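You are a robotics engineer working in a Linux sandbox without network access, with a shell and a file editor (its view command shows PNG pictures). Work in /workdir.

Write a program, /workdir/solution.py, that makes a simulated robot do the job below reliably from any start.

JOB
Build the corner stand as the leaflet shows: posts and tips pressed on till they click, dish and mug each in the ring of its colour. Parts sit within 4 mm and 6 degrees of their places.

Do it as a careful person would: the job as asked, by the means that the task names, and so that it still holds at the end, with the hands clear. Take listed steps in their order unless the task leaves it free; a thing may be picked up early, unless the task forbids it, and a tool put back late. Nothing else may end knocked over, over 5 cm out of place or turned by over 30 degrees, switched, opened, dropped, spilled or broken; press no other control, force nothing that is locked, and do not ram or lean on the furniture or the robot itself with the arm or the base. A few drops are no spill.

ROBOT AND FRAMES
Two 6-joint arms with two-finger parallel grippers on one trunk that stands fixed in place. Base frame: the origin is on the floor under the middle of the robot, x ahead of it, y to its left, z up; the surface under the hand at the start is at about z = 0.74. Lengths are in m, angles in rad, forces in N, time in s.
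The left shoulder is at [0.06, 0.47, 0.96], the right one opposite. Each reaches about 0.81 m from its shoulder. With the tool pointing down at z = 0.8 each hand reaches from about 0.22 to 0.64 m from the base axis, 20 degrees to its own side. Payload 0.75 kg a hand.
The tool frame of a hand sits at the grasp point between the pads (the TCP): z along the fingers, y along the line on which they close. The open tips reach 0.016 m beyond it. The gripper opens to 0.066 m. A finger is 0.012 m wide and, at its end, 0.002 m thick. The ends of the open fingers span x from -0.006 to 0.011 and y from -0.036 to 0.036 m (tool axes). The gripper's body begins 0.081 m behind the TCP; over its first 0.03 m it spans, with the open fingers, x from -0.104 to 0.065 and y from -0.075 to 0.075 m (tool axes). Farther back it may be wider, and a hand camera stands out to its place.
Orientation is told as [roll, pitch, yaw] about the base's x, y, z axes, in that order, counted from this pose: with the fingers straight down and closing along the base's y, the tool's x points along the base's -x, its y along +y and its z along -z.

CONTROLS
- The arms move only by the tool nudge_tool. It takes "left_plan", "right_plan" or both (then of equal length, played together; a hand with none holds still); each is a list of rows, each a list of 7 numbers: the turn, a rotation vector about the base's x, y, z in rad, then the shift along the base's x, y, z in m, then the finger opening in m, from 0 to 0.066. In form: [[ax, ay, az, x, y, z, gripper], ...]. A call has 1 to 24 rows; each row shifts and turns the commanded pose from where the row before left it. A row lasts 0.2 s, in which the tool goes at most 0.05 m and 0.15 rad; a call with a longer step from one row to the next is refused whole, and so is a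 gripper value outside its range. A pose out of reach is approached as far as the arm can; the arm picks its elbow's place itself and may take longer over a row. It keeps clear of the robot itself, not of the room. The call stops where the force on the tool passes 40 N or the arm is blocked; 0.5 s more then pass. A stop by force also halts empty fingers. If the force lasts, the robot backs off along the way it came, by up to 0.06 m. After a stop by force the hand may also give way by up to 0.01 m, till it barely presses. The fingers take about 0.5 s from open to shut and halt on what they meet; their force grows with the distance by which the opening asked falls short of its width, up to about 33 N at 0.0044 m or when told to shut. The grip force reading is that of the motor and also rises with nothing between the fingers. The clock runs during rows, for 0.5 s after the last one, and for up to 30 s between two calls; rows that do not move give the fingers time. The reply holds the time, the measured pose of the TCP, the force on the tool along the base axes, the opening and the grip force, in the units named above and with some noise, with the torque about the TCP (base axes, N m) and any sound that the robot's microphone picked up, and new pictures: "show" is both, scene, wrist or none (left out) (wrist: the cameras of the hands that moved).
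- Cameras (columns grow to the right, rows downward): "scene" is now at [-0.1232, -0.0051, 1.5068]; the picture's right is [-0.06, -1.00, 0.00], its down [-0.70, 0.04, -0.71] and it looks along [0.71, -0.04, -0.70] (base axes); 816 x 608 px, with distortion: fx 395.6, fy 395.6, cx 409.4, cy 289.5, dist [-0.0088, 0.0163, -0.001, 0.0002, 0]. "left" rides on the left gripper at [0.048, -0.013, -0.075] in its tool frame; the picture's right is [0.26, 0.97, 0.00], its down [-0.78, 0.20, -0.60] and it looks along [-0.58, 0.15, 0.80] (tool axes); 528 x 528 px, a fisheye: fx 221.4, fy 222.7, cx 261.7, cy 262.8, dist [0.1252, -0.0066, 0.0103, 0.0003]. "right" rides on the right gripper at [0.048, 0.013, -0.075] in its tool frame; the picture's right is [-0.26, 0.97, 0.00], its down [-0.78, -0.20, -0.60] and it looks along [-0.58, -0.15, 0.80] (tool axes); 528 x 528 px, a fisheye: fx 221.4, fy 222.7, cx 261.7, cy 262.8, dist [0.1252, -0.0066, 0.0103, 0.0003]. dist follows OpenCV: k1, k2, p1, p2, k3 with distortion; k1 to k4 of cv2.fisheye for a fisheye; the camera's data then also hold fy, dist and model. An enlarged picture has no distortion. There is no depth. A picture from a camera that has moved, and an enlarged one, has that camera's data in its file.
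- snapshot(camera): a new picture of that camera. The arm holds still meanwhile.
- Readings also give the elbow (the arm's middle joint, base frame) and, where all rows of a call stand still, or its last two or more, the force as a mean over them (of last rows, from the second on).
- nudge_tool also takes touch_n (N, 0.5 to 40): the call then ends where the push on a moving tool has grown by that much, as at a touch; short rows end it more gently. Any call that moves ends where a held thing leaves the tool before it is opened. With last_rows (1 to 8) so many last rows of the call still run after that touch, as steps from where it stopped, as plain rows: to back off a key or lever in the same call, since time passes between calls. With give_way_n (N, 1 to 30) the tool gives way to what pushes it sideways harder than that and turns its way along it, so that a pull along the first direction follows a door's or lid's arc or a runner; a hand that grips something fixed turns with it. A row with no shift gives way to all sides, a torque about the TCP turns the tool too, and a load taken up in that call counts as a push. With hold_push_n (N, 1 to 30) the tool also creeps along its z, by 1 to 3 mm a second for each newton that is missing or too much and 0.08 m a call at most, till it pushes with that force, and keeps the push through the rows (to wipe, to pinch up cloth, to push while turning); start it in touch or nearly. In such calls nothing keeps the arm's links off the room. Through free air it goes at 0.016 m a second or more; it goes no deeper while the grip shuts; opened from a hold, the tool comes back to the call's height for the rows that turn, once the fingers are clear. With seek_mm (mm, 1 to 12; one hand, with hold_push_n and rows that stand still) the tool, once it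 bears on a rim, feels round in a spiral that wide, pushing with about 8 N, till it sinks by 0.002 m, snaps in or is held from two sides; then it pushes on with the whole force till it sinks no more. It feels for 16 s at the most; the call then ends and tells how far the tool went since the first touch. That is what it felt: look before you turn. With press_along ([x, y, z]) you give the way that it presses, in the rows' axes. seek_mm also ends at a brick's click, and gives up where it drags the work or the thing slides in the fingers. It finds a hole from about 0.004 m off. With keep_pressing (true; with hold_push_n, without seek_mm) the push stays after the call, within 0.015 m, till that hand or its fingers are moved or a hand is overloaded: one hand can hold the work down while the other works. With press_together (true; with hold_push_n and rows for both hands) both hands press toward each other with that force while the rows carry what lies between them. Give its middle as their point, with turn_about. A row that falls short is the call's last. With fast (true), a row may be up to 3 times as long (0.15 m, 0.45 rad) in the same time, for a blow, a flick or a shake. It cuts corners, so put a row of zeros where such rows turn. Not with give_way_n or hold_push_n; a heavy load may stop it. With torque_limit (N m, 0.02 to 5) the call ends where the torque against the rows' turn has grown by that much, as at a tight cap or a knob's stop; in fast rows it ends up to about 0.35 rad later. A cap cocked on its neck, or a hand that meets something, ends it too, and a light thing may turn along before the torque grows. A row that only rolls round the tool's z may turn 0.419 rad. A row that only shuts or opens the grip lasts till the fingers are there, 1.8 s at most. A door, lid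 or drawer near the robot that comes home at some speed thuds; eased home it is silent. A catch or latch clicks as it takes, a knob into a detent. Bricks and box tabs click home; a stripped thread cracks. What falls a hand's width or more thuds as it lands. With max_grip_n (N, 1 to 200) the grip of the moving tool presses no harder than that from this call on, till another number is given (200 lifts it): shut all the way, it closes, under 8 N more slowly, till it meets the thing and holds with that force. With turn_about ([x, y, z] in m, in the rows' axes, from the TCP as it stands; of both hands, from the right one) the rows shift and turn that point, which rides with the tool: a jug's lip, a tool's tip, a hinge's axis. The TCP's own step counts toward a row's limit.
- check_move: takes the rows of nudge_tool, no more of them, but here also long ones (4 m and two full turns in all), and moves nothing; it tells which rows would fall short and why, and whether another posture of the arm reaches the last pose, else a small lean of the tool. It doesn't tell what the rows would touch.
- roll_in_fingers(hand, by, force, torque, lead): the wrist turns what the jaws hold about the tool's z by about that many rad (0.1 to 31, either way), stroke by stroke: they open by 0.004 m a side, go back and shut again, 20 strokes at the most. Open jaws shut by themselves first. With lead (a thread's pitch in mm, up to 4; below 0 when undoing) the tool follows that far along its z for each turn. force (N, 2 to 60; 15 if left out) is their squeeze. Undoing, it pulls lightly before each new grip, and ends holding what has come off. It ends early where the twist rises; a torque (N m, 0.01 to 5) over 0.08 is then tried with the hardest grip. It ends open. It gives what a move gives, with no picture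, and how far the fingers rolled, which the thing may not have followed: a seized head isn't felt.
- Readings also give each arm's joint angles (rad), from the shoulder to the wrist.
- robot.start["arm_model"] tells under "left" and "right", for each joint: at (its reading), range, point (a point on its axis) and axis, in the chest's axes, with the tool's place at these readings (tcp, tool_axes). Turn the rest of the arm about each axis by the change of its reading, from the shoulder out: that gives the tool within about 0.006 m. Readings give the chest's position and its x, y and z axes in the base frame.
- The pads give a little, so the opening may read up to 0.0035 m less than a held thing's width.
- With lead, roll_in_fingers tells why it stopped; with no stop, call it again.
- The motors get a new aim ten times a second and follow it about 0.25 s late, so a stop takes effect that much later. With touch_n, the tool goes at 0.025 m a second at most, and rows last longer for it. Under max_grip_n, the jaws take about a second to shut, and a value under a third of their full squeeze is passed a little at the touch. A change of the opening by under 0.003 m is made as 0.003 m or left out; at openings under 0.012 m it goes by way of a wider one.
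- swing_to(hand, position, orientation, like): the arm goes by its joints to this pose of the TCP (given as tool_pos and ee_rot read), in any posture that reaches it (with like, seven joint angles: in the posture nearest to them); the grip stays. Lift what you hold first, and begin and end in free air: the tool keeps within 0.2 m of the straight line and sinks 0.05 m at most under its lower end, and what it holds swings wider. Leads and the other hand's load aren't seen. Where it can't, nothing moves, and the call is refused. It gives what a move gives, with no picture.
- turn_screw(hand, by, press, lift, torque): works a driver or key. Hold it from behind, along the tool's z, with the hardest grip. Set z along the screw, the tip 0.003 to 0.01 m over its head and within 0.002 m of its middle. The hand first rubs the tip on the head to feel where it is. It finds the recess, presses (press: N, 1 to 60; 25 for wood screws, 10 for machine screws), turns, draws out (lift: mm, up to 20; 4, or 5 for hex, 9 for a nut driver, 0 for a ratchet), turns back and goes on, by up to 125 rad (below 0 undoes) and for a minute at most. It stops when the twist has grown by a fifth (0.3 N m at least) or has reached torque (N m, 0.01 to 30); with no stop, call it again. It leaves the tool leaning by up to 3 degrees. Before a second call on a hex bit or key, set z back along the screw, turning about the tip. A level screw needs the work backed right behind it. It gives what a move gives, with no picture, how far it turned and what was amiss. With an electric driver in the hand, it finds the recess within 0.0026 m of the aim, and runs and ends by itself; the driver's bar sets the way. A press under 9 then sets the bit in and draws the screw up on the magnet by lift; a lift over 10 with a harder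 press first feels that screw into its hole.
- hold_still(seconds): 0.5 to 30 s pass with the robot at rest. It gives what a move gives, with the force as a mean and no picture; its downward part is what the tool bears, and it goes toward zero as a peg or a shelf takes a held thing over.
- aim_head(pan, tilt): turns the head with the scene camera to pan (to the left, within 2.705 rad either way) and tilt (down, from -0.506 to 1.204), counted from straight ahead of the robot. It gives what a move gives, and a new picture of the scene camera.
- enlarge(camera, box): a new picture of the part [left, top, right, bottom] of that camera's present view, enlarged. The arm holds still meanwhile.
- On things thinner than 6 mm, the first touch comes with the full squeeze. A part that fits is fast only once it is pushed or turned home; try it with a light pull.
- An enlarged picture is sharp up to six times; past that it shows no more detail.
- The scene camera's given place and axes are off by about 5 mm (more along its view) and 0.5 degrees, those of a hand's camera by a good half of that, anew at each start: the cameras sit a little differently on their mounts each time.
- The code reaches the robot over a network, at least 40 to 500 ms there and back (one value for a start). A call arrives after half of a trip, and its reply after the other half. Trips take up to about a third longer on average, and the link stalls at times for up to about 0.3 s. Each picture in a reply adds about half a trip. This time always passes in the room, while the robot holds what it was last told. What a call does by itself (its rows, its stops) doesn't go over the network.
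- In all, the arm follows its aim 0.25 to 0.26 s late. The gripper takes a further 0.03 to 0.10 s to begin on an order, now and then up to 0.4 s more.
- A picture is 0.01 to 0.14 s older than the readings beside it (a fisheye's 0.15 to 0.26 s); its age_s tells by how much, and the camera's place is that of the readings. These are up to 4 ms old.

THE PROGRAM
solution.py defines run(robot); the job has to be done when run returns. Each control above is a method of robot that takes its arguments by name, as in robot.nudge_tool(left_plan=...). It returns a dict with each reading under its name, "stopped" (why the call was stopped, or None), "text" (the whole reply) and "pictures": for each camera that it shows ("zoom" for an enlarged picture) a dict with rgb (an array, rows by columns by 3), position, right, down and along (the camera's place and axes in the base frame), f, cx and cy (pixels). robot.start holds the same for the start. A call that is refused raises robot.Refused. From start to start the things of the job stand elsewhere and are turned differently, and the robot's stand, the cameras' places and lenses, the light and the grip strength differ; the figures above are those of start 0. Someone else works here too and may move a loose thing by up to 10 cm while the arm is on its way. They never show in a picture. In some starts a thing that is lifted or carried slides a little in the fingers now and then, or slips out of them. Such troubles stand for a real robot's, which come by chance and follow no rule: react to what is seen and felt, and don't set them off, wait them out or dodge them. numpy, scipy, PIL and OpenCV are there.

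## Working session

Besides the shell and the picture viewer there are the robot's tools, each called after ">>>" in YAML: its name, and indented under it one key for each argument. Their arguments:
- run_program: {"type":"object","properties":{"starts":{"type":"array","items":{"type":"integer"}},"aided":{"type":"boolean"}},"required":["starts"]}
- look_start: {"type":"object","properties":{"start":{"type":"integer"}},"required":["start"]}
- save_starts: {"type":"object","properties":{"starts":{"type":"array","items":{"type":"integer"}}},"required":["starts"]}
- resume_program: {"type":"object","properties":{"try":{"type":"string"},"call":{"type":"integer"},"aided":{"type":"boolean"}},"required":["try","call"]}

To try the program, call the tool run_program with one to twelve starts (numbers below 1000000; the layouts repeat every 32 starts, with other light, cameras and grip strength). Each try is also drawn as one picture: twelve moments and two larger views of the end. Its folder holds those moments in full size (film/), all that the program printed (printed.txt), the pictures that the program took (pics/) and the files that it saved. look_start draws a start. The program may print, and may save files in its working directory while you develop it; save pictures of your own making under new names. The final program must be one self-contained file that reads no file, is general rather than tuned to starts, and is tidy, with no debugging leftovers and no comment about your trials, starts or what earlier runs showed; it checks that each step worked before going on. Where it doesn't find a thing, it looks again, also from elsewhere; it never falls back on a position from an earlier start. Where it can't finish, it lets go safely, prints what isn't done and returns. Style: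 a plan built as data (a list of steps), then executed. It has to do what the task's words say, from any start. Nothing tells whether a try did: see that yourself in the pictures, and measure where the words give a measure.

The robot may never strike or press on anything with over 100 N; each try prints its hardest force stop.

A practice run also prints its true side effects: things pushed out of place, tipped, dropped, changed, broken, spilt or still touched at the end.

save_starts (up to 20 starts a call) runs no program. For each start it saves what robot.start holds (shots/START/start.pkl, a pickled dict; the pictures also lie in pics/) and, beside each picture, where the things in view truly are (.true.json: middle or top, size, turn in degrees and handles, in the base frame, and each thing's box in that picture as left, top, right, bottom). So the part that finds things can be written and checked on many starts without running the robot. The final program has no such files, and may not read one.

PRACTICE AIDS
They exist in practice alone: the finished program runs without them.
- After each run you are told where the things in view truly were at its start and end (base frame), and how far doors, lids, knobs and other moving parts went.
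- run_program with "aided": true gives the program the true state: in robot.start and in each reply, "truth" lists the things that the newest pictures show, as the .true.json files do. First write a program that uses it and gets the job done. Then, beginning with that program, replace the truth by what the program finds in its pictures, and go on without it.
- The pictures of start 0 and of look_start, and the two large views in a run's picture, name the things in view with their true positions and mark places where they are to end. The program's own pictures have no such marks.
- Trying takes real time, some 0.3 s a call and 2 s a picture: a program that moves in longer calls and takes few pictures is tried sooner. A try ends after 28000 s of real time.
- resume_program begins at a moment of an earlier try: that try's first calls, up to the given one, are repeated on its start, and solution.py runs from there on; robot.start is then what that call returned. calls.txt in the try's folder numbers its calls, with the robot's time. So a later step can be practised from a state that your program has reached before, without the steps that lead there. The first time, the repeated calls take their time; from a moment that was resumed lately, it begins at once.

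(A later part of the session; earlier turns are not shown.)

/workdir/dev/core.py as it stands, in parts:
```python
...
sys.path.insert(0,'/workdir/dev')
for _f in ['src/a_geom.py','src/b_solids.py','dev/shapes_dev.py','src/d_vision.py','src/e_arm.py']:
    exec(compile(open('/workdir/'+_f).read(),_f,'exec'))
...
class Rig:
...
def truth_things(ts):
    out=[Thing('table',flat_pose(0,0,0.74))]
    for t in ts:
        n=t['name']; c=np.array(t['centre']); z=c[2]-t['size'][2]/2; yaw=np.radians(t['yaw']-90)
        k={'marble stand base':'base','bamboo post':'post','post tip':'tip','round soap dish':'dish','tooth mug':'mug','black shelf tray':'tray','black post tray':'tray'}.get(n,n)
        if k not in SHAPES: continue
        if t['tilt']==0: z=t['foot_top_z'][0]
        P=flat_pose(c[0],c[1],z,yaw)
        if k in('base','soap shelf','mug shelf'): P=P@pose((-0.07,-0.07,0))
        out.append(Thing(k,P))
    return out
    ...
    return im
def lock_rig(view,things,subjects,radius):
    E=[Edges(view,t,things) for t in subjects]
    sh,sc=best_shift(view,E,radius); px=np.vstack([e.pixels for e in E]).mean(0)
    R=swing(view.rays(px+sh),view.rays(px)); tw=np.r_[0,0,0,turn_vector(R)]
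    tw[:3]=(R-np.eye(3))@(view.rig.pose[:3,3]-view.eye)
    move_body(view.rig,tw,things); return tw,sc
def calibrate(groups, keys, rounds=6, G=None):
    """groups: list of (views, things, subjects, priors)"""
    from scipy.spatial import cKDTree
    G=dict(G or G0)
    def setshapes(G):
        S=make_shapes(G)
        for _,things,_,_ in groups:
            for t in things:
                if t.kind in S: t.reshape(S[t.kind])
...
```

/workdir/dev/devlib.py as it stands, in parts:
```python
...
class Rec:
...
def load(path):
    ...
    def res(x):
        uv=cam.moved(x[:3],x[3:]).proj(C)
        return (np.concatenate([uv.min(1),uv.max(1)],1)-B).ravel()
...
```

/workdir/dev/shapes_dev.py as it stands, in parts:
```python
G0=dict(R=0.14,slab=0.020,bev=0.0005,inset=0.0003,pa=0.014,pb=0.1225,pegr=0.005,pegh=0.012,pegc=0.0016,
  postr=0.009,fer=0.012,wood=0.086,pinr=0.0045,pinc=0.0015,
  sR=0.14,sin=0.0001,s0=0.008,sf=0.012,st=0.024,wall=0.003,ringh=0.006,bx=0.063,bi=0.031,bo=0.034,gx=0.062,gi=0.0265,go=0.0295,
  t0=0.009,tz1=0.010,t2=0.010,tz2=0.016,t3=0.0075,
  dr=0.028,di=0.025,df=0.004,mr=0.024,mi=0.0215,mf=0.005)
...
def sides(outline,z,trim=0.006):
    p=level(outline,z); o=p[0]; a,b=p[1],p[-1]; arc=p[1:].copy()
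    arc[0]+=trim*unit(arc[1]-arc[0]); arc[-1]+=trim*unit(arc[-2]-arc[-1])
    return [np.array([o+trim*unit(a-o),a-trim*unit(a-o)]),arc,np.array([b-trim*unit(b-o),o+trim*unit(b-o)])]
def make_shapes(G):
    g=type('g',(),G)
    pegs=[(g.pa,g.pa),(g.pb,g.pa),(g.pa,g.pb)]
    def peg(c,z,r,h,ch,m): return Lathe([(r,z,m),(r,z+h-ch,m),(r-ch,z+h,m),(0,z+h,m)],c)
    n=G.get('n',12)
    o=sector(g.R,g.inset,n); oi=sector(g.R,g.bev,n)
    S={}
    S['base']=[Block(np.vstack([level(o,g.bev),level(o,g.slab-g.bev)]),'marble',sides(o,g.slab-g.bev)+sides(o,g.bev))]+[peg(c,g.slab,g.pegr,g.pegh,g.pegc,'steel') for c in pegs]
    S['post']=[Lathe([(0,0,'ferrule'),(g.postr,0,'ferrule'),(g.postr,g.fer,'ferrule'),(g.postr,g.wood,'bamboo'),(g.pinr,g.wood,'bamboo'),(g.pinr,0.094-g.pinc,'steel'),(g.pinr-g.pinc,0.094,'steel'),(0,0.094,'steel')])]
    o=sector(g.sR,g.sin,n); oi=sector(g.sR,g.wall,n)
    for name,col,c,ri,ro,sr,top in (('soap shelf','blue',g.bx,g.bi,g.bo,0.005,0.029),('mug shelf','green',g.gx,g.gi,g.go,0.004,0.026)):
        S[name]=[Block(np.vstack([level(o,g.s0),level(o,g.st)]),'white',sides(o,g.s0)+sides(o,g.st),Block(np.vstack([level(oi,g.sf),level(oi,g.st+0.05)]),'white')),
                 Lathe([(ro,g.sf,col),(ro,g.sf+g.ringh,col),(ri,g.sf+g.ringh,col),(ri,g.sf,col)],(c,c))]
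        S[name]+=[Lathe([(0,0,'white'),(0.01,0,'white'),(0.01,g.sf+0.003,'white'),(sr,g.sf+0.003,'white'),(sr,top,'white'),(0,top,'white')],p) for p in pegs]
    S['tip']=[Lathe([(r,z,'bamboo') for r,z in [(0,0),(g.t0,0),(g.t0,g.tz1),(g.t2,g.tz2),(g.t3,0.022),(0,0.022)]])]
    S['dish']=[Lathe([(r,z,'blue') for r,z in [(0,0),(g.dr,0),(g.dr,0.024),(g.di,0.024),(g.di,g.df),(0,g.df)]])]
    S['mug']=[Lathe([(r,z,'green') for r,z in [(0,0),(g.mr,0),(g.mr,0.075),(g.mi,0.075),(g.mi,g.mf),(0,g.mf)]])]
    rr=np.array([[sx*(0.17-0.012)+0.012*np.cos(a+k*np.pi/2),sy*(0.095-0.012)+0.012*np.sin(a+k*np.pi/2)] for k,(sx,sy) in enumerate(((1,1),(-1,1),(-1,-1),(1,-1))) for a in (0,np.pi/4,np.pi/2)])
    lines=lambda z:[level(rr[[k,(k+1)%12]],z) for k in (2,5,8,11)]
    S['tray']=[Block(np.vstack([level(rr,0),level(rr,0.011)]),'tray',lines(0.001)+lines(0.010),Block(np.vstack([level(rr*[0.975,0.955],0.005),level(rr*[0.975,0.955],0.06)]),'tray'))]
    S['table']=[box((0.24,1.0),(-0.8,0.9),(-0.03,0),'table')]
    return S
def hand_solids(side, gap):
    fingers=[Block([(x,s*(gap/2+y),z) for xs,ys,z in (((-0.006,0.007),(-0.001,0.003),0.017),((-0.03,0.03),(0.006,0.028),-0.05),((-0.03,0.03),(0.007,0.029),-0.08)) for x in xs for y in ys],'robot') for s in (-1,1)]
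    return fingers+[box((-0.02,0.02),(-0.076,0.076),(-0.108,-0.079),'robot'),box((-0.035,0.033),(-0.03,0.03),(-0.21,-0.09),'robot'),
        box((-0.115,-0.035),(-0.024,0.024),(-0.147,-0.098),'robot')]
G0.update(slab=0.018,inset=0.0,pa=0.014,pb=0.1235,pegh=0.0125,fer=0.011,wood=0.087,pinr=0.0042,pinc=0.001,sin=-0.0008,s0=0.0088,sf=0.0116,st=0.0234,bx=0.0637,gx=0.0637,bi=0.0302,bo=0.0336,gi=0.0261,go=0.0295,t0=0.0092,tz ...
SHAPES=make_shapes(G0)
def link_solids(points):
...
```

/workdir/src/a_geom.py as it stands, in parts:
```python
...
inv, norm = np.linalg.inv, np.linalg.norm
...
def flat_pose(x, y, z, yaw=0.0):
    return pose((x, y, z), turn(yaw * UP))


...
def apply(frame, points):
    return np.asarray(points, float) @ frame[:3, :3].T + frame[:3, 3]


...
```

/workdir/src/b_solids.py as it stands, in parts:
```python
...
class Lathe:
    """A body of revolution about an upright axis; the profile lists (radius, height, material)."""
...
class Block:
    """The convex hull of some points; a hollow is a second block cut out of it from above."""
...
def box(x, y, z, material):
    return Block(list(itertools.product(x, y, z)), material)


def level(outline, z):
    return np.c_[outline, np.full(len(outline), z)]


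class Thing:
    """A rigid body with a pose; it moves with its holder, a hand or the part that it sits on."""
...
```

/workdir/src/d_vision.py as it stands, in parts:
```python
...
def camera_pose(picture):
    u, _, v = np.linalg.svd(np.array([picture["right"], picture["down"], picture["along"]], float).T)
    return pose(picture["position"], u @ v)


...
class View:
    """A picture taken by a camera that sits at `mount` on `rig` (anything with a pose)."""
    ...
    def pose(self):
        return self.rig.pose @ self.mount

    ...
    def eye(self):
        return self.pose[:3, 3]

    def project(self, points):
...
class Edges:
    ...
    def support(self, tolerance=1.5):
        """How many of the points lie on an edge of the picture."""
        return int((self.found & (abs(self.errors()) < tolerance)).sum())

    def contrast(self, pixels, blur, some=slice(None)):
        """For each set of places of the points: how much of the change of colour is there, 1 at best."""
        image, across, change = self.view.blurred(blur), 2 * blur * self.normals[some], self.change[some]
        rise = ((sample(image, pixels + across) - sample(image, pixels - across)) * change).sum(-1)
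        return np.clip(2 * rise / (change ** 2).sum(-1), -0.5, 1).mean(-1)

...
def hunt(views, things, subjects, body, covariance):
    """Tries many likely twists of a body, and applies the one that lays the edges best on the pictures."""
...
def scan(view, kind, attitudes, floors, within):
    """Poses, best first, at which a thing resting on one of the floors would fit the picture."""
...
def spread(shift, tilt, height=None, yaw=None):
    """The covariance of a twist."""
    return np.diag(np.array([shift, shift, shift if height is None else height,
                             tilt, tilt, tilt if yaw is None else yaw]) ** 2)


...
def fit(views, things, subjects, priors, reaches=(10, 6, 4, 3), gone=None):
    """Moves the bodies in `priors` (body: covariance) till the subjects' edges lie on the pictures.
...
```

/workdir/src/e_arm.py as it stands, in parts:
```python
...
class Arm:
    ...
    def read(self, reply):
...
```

View /workdir/pics/t.png

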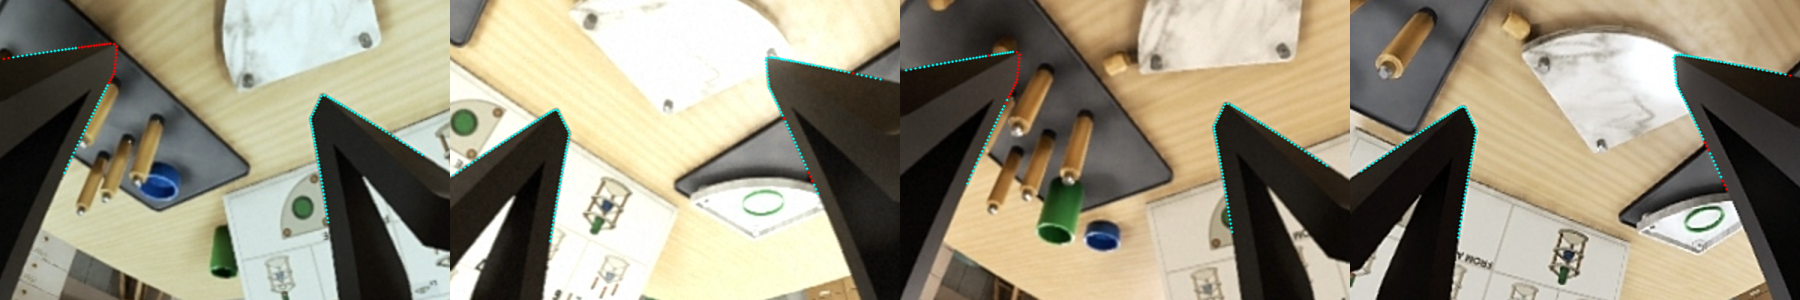

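```bash
cd /workdir
python3 - <<'E'
s=open('dev/shapes_dev.py').read()
s=s.replace("""S['base']=[Block(np.vstack([level(o,g.bev),level(o,g.slab-g.bev)]),'marble',sides(o,g.slab-g.bev)+sides(o,g.bev))]""","""S['base']=[Block(np.vstack([level(o,g.feet),level(o,g.slab-g.bev)]),'marble',sides(o,g.slab-g.bev)+sides(o,g.feet))]""")
s=s.replace("""    S['table']=[box((0.24,1.0),(-0.8,0.9),(-0.03,0),'table')]
""","""    S['table']=[box((0.2,1.05),(-0.8,0.9),(-0.03,0),'table')]
    S['pin']=[Lathe([(0.005,0,'tray'),(0.005,0.009,'tray'),(0,0.009,'tray')])]
    f=np.array([(g.lrun,g.lw,0.265),(0,g.lw,g.lz),(0,-g.lw,g.lz),(g.lrun,-g.lw,0.265)])
    S['leaflet']=[Block(np.vstack([f,f+(0.003,0,0)]),'paper',[f])]
""")
s=s.replace("SHAPES=make_shapes(G0)","G0.update(slab=0.020,feet=0.002,pegh=0.012,wood=0.0855,lrun=0.13,lw=0.21,lz=0.002,mr=0.024)\nSHAPES=make_shapes(G0)")
i=s.index('def hand_solids'); j=s.index('G0.update(slab=0.018')
s=s[:i]+'''def finger_solids(gap, material):
    solids=[]
    for side in (-1,1):
        tip,root=(np.array([(x,side*(gap/2+y),z) for x in xs for y in ys]) for xs,ys,z in
                  (((-0.0015,0.0082),(0.0005,0.0023),0.0155),((-0.0138,0.0156),(0.0037,0.017),-0.02)))
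        solids.append(Block(np.vstack([tip,root]),material,[np.array([root[3],tip[3],tip[2],tip[0],root[0]])]))
    return solids
def hand_solids(side, gap):
    roots=[Block([(x,s*(gap/2+y),z) for xs,ys,z in (((-0.014,0.016),(0.0037,0.018),-0.02),((-0.029,0.029),(0.006,0.028),-0.05),((-0.029,0.029),(0.007,0.029),-0.08)) for x in xs for y in ys],'robot') for s in (-1,1)]
    y=-0.013*side
    return finger_solids(gap,'robot')+roots+[box((-0.02,0.02),(-0.076,0.076),(-0.108,-0.079),'robot'),box((-0.035,0.035),(-0.038,0.038),(-0.23,-0.09),'robot'),
        box((-0.115,-0.035),(-0.024,0.024),(-0.147,-0.098),'robot'),box((0.04,0.066),(y-0.012,y+0.012),(-0.095,-0.07),'robot')]
'''+s[j:]
open('dev/shapes_dev.py','w').write(s)
s=open('dev/core.py').read()
s=s.replace("""        if k not in SHAPES: continue
""","""        if 'leaflet' in n: out.append(Thing('leaflet',flat_pose(c[0],c[1],0.74,np.radians(t['yaw']+90))@pose((-0.0965,0,0)))); continue
        if k not in SHAPES: continue
""")
i=s.index('def lock_rig'); j=s.index('def calibrate'); s=s[:i]+s[j:]
open('dev/core.py','w').write(s)
E
cat > dev/t8.py <<'E'
import sys,time; sys.path.insert(0,'/workdir/dev')
from core import *
def within(p): return (p[:,0]>0.22)&(p[:,0]<0.85)&(abs(p[:,1]-0.05)<0.6)&(p[:,2]>0.73)
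def yaws(kind,angles): 
    m=Thing(kind,np.eye(4)).middle*[1,1,0] if kind!='leaflet' else np.zeros(3)
    return [flat_pose(0,0,0,a)@pose(-m) for a in angles]
def match(edges):
    n=sum(len(e.local) for e in edges)
    return (sum(e.contrast(e.view.project(apply(e.thing.pose,e.local)),1)*len(e.local) for e in edges)/max(n,1), sum(e.support() for e in edges)/max(n,1), n)
for s in map(int,sys.argv[1:]):
    L=load(f'/workdir/runs/014_start{s}/log.pkl'); head=Rig(camera_pose(L[3][2]['pictures']['scene']))
    full=View(L[3][2]['pictures']['scene'],head); zooms=[View(L[i][2]['pictures']['zoom'],head) for i in(4,5)]
    truth=truth_things(L[3][2]['truth'])
    things=[Thing('table',flat_pose(0,0,0.74))]; out=[]
    for kind,count,views,angles in (('tray',2,[full],np.radians(np.arange(0,180,6))),('leaflet',1,[full],np.radians(np.arange(-20,21,4))),('base',1,[full],np.radians(np.arange(0,360,10))),
        ('soap shelf',1,[full],np.radians(np.arange(0,360,10))),('mug shelf',1,[full],np.radians(np.arange(0,360,10))),('post',6,zooms,[0]),('mug',1,zooms,[0]),('dish',1,zooms,[0]),('tip',3,zooms,[0])):
        t0=time.time(); floors=[t for t in things if t.kind in('table','tray')]
        C=sorted([c for v in views for c in scan(v,kind,yaws(kind,angles),floors,within)],key=lambda c:-c[0]); t1=time.time(); tried=[]; res=[]
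        for sc,frame in C:
            t=Thing(kind,frame)
            if any(norm(t.centre-c)<max(0.3*t.size,0.012) for c in tried): continue
            tried.append(t.centre)
            vs=zooms+[full]*(kind=='leaflet')
            E,_=fit(vs,things+[t],[t],{t:spread(0.005,1e-4,1e-4,0.08 if len(angles)>1 else 1e-4)},(10,6,4,3) if len(angles)>1 else (5,3,3))
            d=min([norm((u.centre-t.centre)[:2]) for u in truth if u.kind==kind]+[9])
            res.append((match(E),sc,d,t))
            if len(tried)>=count+3: break
        res.sort(key=lambda r:-r[0][0])
        things+=[r[3] for r in res[:count]]
        print(s,kind,'%.1f %.1f'%(t1-t0,time.time()-t1),' '.join('%s%.2f/%.2f/%.2f(%d)'%('' if r[2]<0.02 else 'X',r[1],r[0][0],r[0][1],min(r[2]*1e3,99)) for r in res[max(0,count-2):count+2]))
E
python3 dev/t8.py 7 31 3
```

```text
7 tray 1.0 0.1 X1.00/1.00/1.00(84) 0.92/1.00/1.00(7) X0.86/1.00/1.00(76) X0.86/0.79/0.80(99)
7 leaflet 0.5 0.1 X0.76/0.97/0.96(99) X0.63/0.85/0.86(99) X0.60/0.85/0.85(99)
7 base 2.7 0.1 0.49/0.51/0.49(15) X0.54/0.18/0.08(99) X0.49/0.15/0.11(99)
7 soap shelf 3.5 0.2 X0.56/0.88/0.71(99) X0.65/0.37/0.29(99) X0.61/0.36/0.54(99)
7 mug shelf 3.7 0.2 X0.56/0.90/0.92(99) 0.61/0.72/0.90(13) X0.65/0.36/0.28(99)
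7 post 0.4 0.1 0.75/0.77/0.67(7) 0.78/0.75/0.83(8) 0.55/0.62/0.40(17) 0.52/0.54/0.52(17)
7 mug 0.6 0.0 X0.33/0.99/1.00(99) 0.65/0.65/0.60(9) X0.25/0.23/0.32(99)
7 dish 0.4 0.1 0.71/0.82/0.66(6) X0.25/0.36/0.31(27) X0.33/0.32/0.55(99)
7 tip 0.4 0.1 X0.79/0.98/0.86(99) X0.77/0.96/1.00(55) X0.81/0.96/0.78(99) X0.75/0.94/1.00(99)
31 tray 0.8 0.1 X1.00/1.00/1.00(73) X1.00/1.00/1.00(90) X1.00/1.00/1.00(97) X0.99/1.00/1.00(82)
31 leaflet 0.4 0.1 X0.73/0.83/0.84(99) X0.61/0.80/0.85(99) X0.61/0.76/0.85(99)
31 base 2.3 0.1 0.77/0.96/0.99(7) X0.59/0.28/0.26(99) X0.55/0.22/0.20(99)
31 soap shelf 2.9 0.2 X0.80/0.93/0.98(99) X0.63/0.36/0.54(99) X0.60/0.30/0.30(22)
31 mug shelf 3.0 0.2 X0.80/0.94/1.00(99) 0.63/0.77/0.94(14) X0.60/0.31/0.31(99)
31 post 0.4 0.1 0.65/0.67/0.83(9) 0.68/0.66/0.61(8) 0.63/0.58/0.53(11) 0.59/0.55/0.51(10)
31 mug 0.4 0.0 X0.58/0.69/0.58(66) 0.70/0.51/0.79(13) X0.35/0.37/0.36(96)
31 dish 0.3 0.0 X0.44/0.43/0.57(99) X0.32/0.21/0.40(99) 0.76/0.00/0.00(10)
31 tip 0.4 0.1 1.00/1.00/0.95(10) X0.77/0.98/1.00(55) X0.78/0.96/0.67(99) X0.77/0.92/0.25(72)
3 tray 1.3 0.1 X0.94/0.93/0.94(99) X0.96/0.93/0.91(99) X0.97/0.88/0.79(99) X0.96/0.00/0.00(99)
3 leaflet 0.7 0.1 X0.80/1.00/1.00(99) X0.89/0.95/0.94(99) X0.62/0.81/0.81(99)
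3 base 3.3 0.1 0.64/0.96/0.99(4) X0.48/0.28/0.30(99) X0.50/0.27/0.17(99)
3 soap shelf 4.4 0.2 X0.54/0.98/0.99(99) 0.54/0.70/0.86(6) X0.53/0.41/0.54(99)
3 mug shelf 4.1 0.2 X0.57/0.98/1.00(99) 0.68/0.80/0.92(10) X0.48/0.18/0.26(99)
3 post 0.4 0.1 0.69/0.64/0.55(2) 0.62/0.58/0.51(2) 0.63/0.56/0.47(14) 0.55/0.50/0.44(10)
3 mug 0.3 0.1 X0.38/0.88/0.88(99) 0.76/0.64/0.39(13) X0.38/0.27/0.34(99)
3 dish 0.3 0.1 0.42/0.69/0.59(9) 0.77/0.65/0.65(13) X0.42/0.40/0.34(30)
3 tip 0.3 0.1 X0.74/0.93/1.00(70) X0.76/0.92/0.80(75) 0.73/0.82/0.95(7) X0.74/0.64/0.72(91)
```

```bash
cd /workdir && ls -la . src dev && wc -l src/* dev/*.py
```

```text
.:
total 44
drwxr-xr-x  8 agent agent 4096 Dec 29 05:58 .
drwxr-xr-x 22 root  root  4096 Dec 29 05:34 ..
drwxr-xr-x  3 agent agent 4096 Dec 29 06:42 dev
drwxr-xr-x  2 agent agent 4096 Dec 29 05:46 pics
drwxr-xr-x 29 agent agent 4096 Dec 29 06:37 runs
drwxr-xr-x 34 agent agent 4096 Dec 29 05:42 shots
-rw-r--r--  1 agent agent 1088 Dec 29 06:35 solution.py
drwxr-xr-x  2 agent agent 4096 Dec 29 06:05 src
drwxr-xr-x  3 agent agent 4096 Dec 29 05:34 start0

dev:
total 196
drwxr-xr-x 3 agent agent   4096 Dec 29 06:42 .
drwxr-xr-x 8 agent agent   4096 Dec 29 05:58 ..
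drwxr-xr-x 2 agent agent   4096 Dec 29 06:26 __pycache__
-rw-r--r-- 1 agent agent   3638 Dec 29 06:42 core.py
-rw-r--r-- 1 agent agent   6574 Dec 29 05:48 devlib.py
-rw-r--r-- 1 agent agent   3136 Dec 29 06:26 exp.py
-rw-r--r-- 1 agent agent 118954 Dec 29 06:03 kin.pkl
-rw-r--r-- 1 agent agent    982 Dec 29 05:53 mont.py
-rw-r--r-- 1 agent agent   4893 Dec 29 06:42 shapes_dev.py
-rw-r--r-- 1 agent agent    336 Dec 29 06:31 show.py
-rw-r--r-- 1 agent agent    730 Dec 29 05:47 t1.py
-rw-r--r-- 1 agent agent   1082 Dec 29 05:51 t2.py
-rw-r--r-- 1 agent agent    982 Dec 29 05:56 t3.py
-rw-r--r-- 1 agent agent   1179 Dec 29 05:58 t4.py
-rw-r--r-- 1 agent agent   1627 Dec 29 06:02 t5.py
-rw-r--r-- 1 agent agent   1197 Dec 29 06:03 t6.py
-rw-r--r-- 1 agent agent   3198 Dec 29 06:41 t7.py
-rw-r--r-- 1 agent agent   2301 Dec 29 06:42 t8.py

src:
total 48
drwxr-xr-x 2 agent agent  4096 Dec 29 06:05 .
drwxr-xr-x 8 agent agent  4096 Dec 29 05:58 ..
-rw-r--r-- 1 agent agent  1917 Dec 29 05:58 a_geom.py
-rw-r--r-- 1 agent agent  8188 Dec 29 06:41 b_solids.py
-rw-r--r-- 1 agent agent 13523 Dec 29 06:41 d_vision.py
-rw-r--r-- 1 agent agent 11415 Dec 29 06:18 e_arm.py
   74 src/a_geom.py
  182 src/b_solids.py
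  264 src/d_vision.py
  228 src/e_arm.py
   65 dev/core.py
  129 dev/devlib.py
   47 dev/exp.py
   16 dev/mont.py
   58 dev/shapes_dev.py
    6 dev/show.py
   10 dev/t1.py
   22 dev/t2.py
   19 dev/t3.py
   22 dev/t4.py
   25 dev/t5.py
   16 dev/t6.py
   49 dev/t7.py
   30 dev/t8.py
 1262 total
```

```bash
cd /workdir && cat src/a_geom.py src/b_solids.py
```

```text
import itertools

import cv2
import numpy as np
from scipy.linalg import block_diag
from scipy.ndimage import gaussian_filter1d
from scipy.spatial import ConvexHull
from scipy.spatial.transform import Rotation

# ----------------------------------------------------------------------------
# Poses (4 x 4 matrices in the base frame)
# ----------------------------------------------------------------------------

UP = np.array([0.0, 0.0, 1.0])
FINGERS_DOWN = np.diag([-1.0, 1.0, -1.0])
inv, norm = np.linalg.inv, np.linalg.norm


def turn(vector):
    return cv2.Rodrigues(np.array(vector, float))[0]


def turn_vector(matrix):
    return Rotation.from_matrix(matrix).as_rotvec()


def pose(position=(0, 0, 0), axes=np.eye(3)):
    result = np.eye(4)
    result[:3, :3], result[:3, 3] = axes, position
    return result


def flat_pose(x, y, z, yaw=0.0):
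    return pose((x, y, z), turn(yaw * UP))


def yaw_of(frame):
    return np.arctan2(frame[1, 0], frame[0, 0])


def lean_of(frame):
    return np.arccos(np.clip(frame[2, 2], -1, 1))


def wrap(angle):
    return (angle + np.pi) % (2 * np.pi) - np.pi


def apply(frame, points):
    return np.asarray(points, float) @ frame[:3, :3].T + frame[:3, 3]


def shifted(frame, shift):
    return pose(frame[:3, 3] + shift, frame[:3, :3])


def twisted(frame, twist):
    """The frame shifted by twist[:3] and turned by twist[3:] about its origin."""
    return pose(frame[:3, 3] + twist[:3], turn(twist[3:]) @ frame[:3, :3])


def twist_between(start, goal):
    return np.r_[goal[:3, 3] - start[:3, 3], turn_vector(goal[:3, :3] @ start[:3, :3].T)]


def unit(vectors):
    vectors = np.asarray(vectors, float)
    return vectors / np.maximum(norm(vectors, axis=-1, keepdims=True), 1e-12)


def swing(a, b):
    """The shortest turn that takes direction a to direction b."""
    axis = np.cross(a, b)
    return turn(unit(axis) * np.arctan2(norm(axis), np.dot(a, b)))


# ----------------------------------------------------------------------------
# Solids: they cast rays, give their edges and tell how near a point is
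# ----------------------------------------------------------------------------

# How each material looks: brightness, orange against blue, green.
LOOKS = {
    "table": (0.62, 0.18, 0.03), "tray": (0.52, 0.0, 0.0), "marble": (0.63, 0.02, 0.0),
    "white": (0.65, 0.01, 0.0), "bamboo": (0.58, 0.32, 0.02), "steel": (0.56, 0.02, 0.0),
    "ferrule": (0.45, 0.0, 0.0), "blue": (0.58, -0.33, -0.02), "green": (0.55, 0.02, 0.26),
    "robot": (0.42, 0.0, 0.0), "finger": (0.45, 0.04, 0.0), "paper": (0.63, 0.04, 0.01), "room": (0.60, 0.04, 0.0)}
MATERIAL = {name: number for number, name in enumerate(LOOKS)}
LOOK = np.array(list(LOOKS.values()))


class Lathe:
    """A body of revolution about an upright axis; the profile lists (radius, height, material)."""

    def __init__(self, profile, centre=(0.0, 0.0)):
        self.centre = np.array([*centre, 0.0])
        self.r, self.z = np.array([p[:2] for p in profile], float).T
        self.materials = [MATERIAL[p[2]] for p in profile[1:]]

    def bands(self):
        return zip(self.r[:-1], self.z[:-1], self.r[1:], self.z[1:], self.materials)

    def corners(self):
        reach = self.r.max()
        return self.centre + list(itertools.product((-reach, reach), (-reach, reach),
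                                                    (self.z.min(), self.z.max())))

    def cast(self, eye, rays):
        ex, ey, ez = eye - self.centre
        dx, dy, dz = rays.T
        depth, seen = np.full(len(rays), np.inf), np.zeros(len(rays), int)
        for r0, z0, r1, z1, material in self.bands():
            with np.errstate(all="ignore"):
                if z0 == z1:
                    t = (z0 - ez) / dz
                    r = np.hypot(ex + t * dx, ey + t * dy)
                    hits = [(t, (r - r0) * (r - r1) <= 0)]
                else:
                    slope = (r1 - r0) / (z1 - z0)
                    r = r0 + slope * (ez - z0)
                    a = dx * dx + dy * dy - (slope * dz) ** 2
                    b = ex * dx + ey * dy - r * slope * dz
                    root = np.sqrt(b * b - a * (ex * ex + ey * ey - r * r))
                    hits = [(t, (ez + t * dz - z0) * (ez + t * dz - z1) <= 0)
                            for t in ((-b - root) / a, (-b + root) / a)]
                for t, within in hits:
                    nearer = within & (t > 0) & (t < depth)
                    depth[nearer], seen[nearer] = t[nearer], material
        return depth, seen

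    def edges(self, eye, spacing):
        """Points and directions along the rings and along the outline as seen from eye."""
        for r, z in set(zip(self.r, self.z)):
            if r > 0:
                angle = np.linspace(0, 2 * np.pi, max(12, int(2 * np.pi * r / spacing)), False)
                out = np.stack([np.cos(angle), np.sin(angle), 0 * angle], -1)
                yield self.centre + r * out + z * UP, np.cross(UP, out)
        ex, ey, ez = eye - self.centre
        for r0, z0, r1, z1, _ in self.bands():
            if z0 == z1:
                continue
            slope = (r1 - r0) / (z1 - z0)
            cosine = (r0 + slope * (ez - z0)) / max(np.hypot(ex, ey), 1e-9)
            count = int(abs(z1 - z0) / spacing)
            if abs(cosine) < 1 and count:
                share = ((np.arange(count) + 0.5) / count)[:, None]
                for side in (-1, 1):
                    angle = np.arctan2(ey, ex) + side * np.arccos(cosine)
                    out = np.array([np.cos(angle), np.sin(angle), 0.0])
                    a, b = r0 * out + z0 * UP, r1 * out + z1 * UP
                    yield self.centre + a + share * (b - a), np.tile(unit(b - a), (count, 1))

    def distance(self, points):
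        """Distance to the cylinder that encloses the body."""
        p = points - self.centre
        side = np.hypot(p[:, 0], p[:, 1]) - self.r.max()
        end = np.maximum(self.z.min() - p[:, 2], p[:, 2] - self.z.max())
        return np.hypot(np.maximum(side, 0), np.maximum(end, 0)) + np.minimum(np.maximum(side, end), 0)


class Block:
    """The convex hull of some points; a hollow is a second block cut out of it from above."""

    def __init__(self, points, material, outlines=(), hollow=None):
        self.points = np.array(points, float)
        self.planes = np.unique(ConvexHull(self.points).equations.round(7), axis=0)
        self.material, self.outlines, self.hollow = MATERIAL[material], outlines, hollow

    def corners(self):
        return self.points

    def crossing(self, eye, rays):
        """Where the rays enter and leave the hull."""
        height = self.planes[:, :3] @ eye + self.planes[:, 3]
        rate = rays @ self.planes[:, :3].T
        t = -height / np.where(rate == 0, 1e-12, rate)
        return np.where(rate < 0, t, -np.inf).max(1), np.where(rate >= 0, t, np.inf).min(1)

    def cast(self, eye, rays):
        enter, leave = self.crossing(eye, rays)
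        if self.hollow:
            start, end = self.hollow.crossing(eye, rays)
            enter = np.where((start <= enter) & (enter < end), end, enter)
        return np.where((0 < enter) & (enter < leave), enter, np.inf), np.full(len(rays), self.material)

    def edges(self, eye, spacing):
        for line in self.outlines:
            for a, b in zip(line[:-1], line[1:]):
                count = max(1, round(norm(b - a) / spacing))
                share = ((np.arange(count) + 0.5) / count)[:, None]
                yield a + share * (b - a), np.tile(unit(b - a), (count, 1))

    def distance(self, points):
        """At most the distance to the body; below zero inside it."""
        outer = (points @ self.planes[:, :3].T + self.planes[:, 3]).max(1)
        return np.maximum(outer, -self.hollow.distance(points)) if self.hollow else outer


def box(x, y, z, material):
    return Block(list(itertools.product(x, y, z)), material)


def level(outline, z):
    return np.c_[outline, np.full(len(outline), z)]


class Thing:
    """A rigid body with a pose; it moves with its holder, a hand or the part that it sits on."""

    def __init__(self, kind, frame, solids=None):
        self.kind, self.pose, self.holder = kind, frame, None
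        self.reshape(solids or SHAPES[kind])

    def reshape(self, solids):
        self.solids = solids
        corners = np.vstack([solid.corners() for solid in solids])
        self.low, self.high = corners.min(0), corners.max(0)
        self.middle = (self.low + self.high) / 2
        self.size = norm(corners - self.middle, axis=1).max()

    @property
    def place(self):
        return self.pose[:3, 3]

    @property
    def centre(self):
        return apply(self.pose, self.middle)

    def moves_with(self, body):
        return body is self or (self.holder is not None and self.holder.moves_with(body))

    def distance(self, points, limit=0.03):
        """How far each point is from the thing, up to a limit."""
        local = apply(inv(self.pose), points)
        near = ((local > self.low - limit) & (local < self.high + limit)).all(-1)
        result = np.full(near.shape, limit)
        if near.any():
            result[near] = np.min([solid.distance(local[near]) for solid in self.solids], axis=0)
        return np.minimum(result, limit)


def cast(things, eye, rays):
    """For each ray: how far it goes, the material it meets and the index of that thing."""
    depth = np.full(len(rays), np.inf)
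    material, owner = np.full(len(rays), MATERIAL["room"]), np.full(len(rays), -1)
    for index, thing in enumerate(things):
        offset = thing.centre - eye
        near = np.flatnonzero(offset @ offset - np.maximum(rays @ offset, 0) ** 2 < thing.size ** 2)
        if not len(near):
            continue
        local_eye, local_rays = apply(inv(thing.pose), eye), rays[near] @ thing.pose[:3, :3]
        for solid in thing.solids:
            t, seen = solid.cast(local_eye, local_rays)
            nearer = t < depth[near]
            which = near[nearer]
            depth[which], material[which], owner[which] = t[nearer], seen[nearer], index
    return depth, material, owner
```

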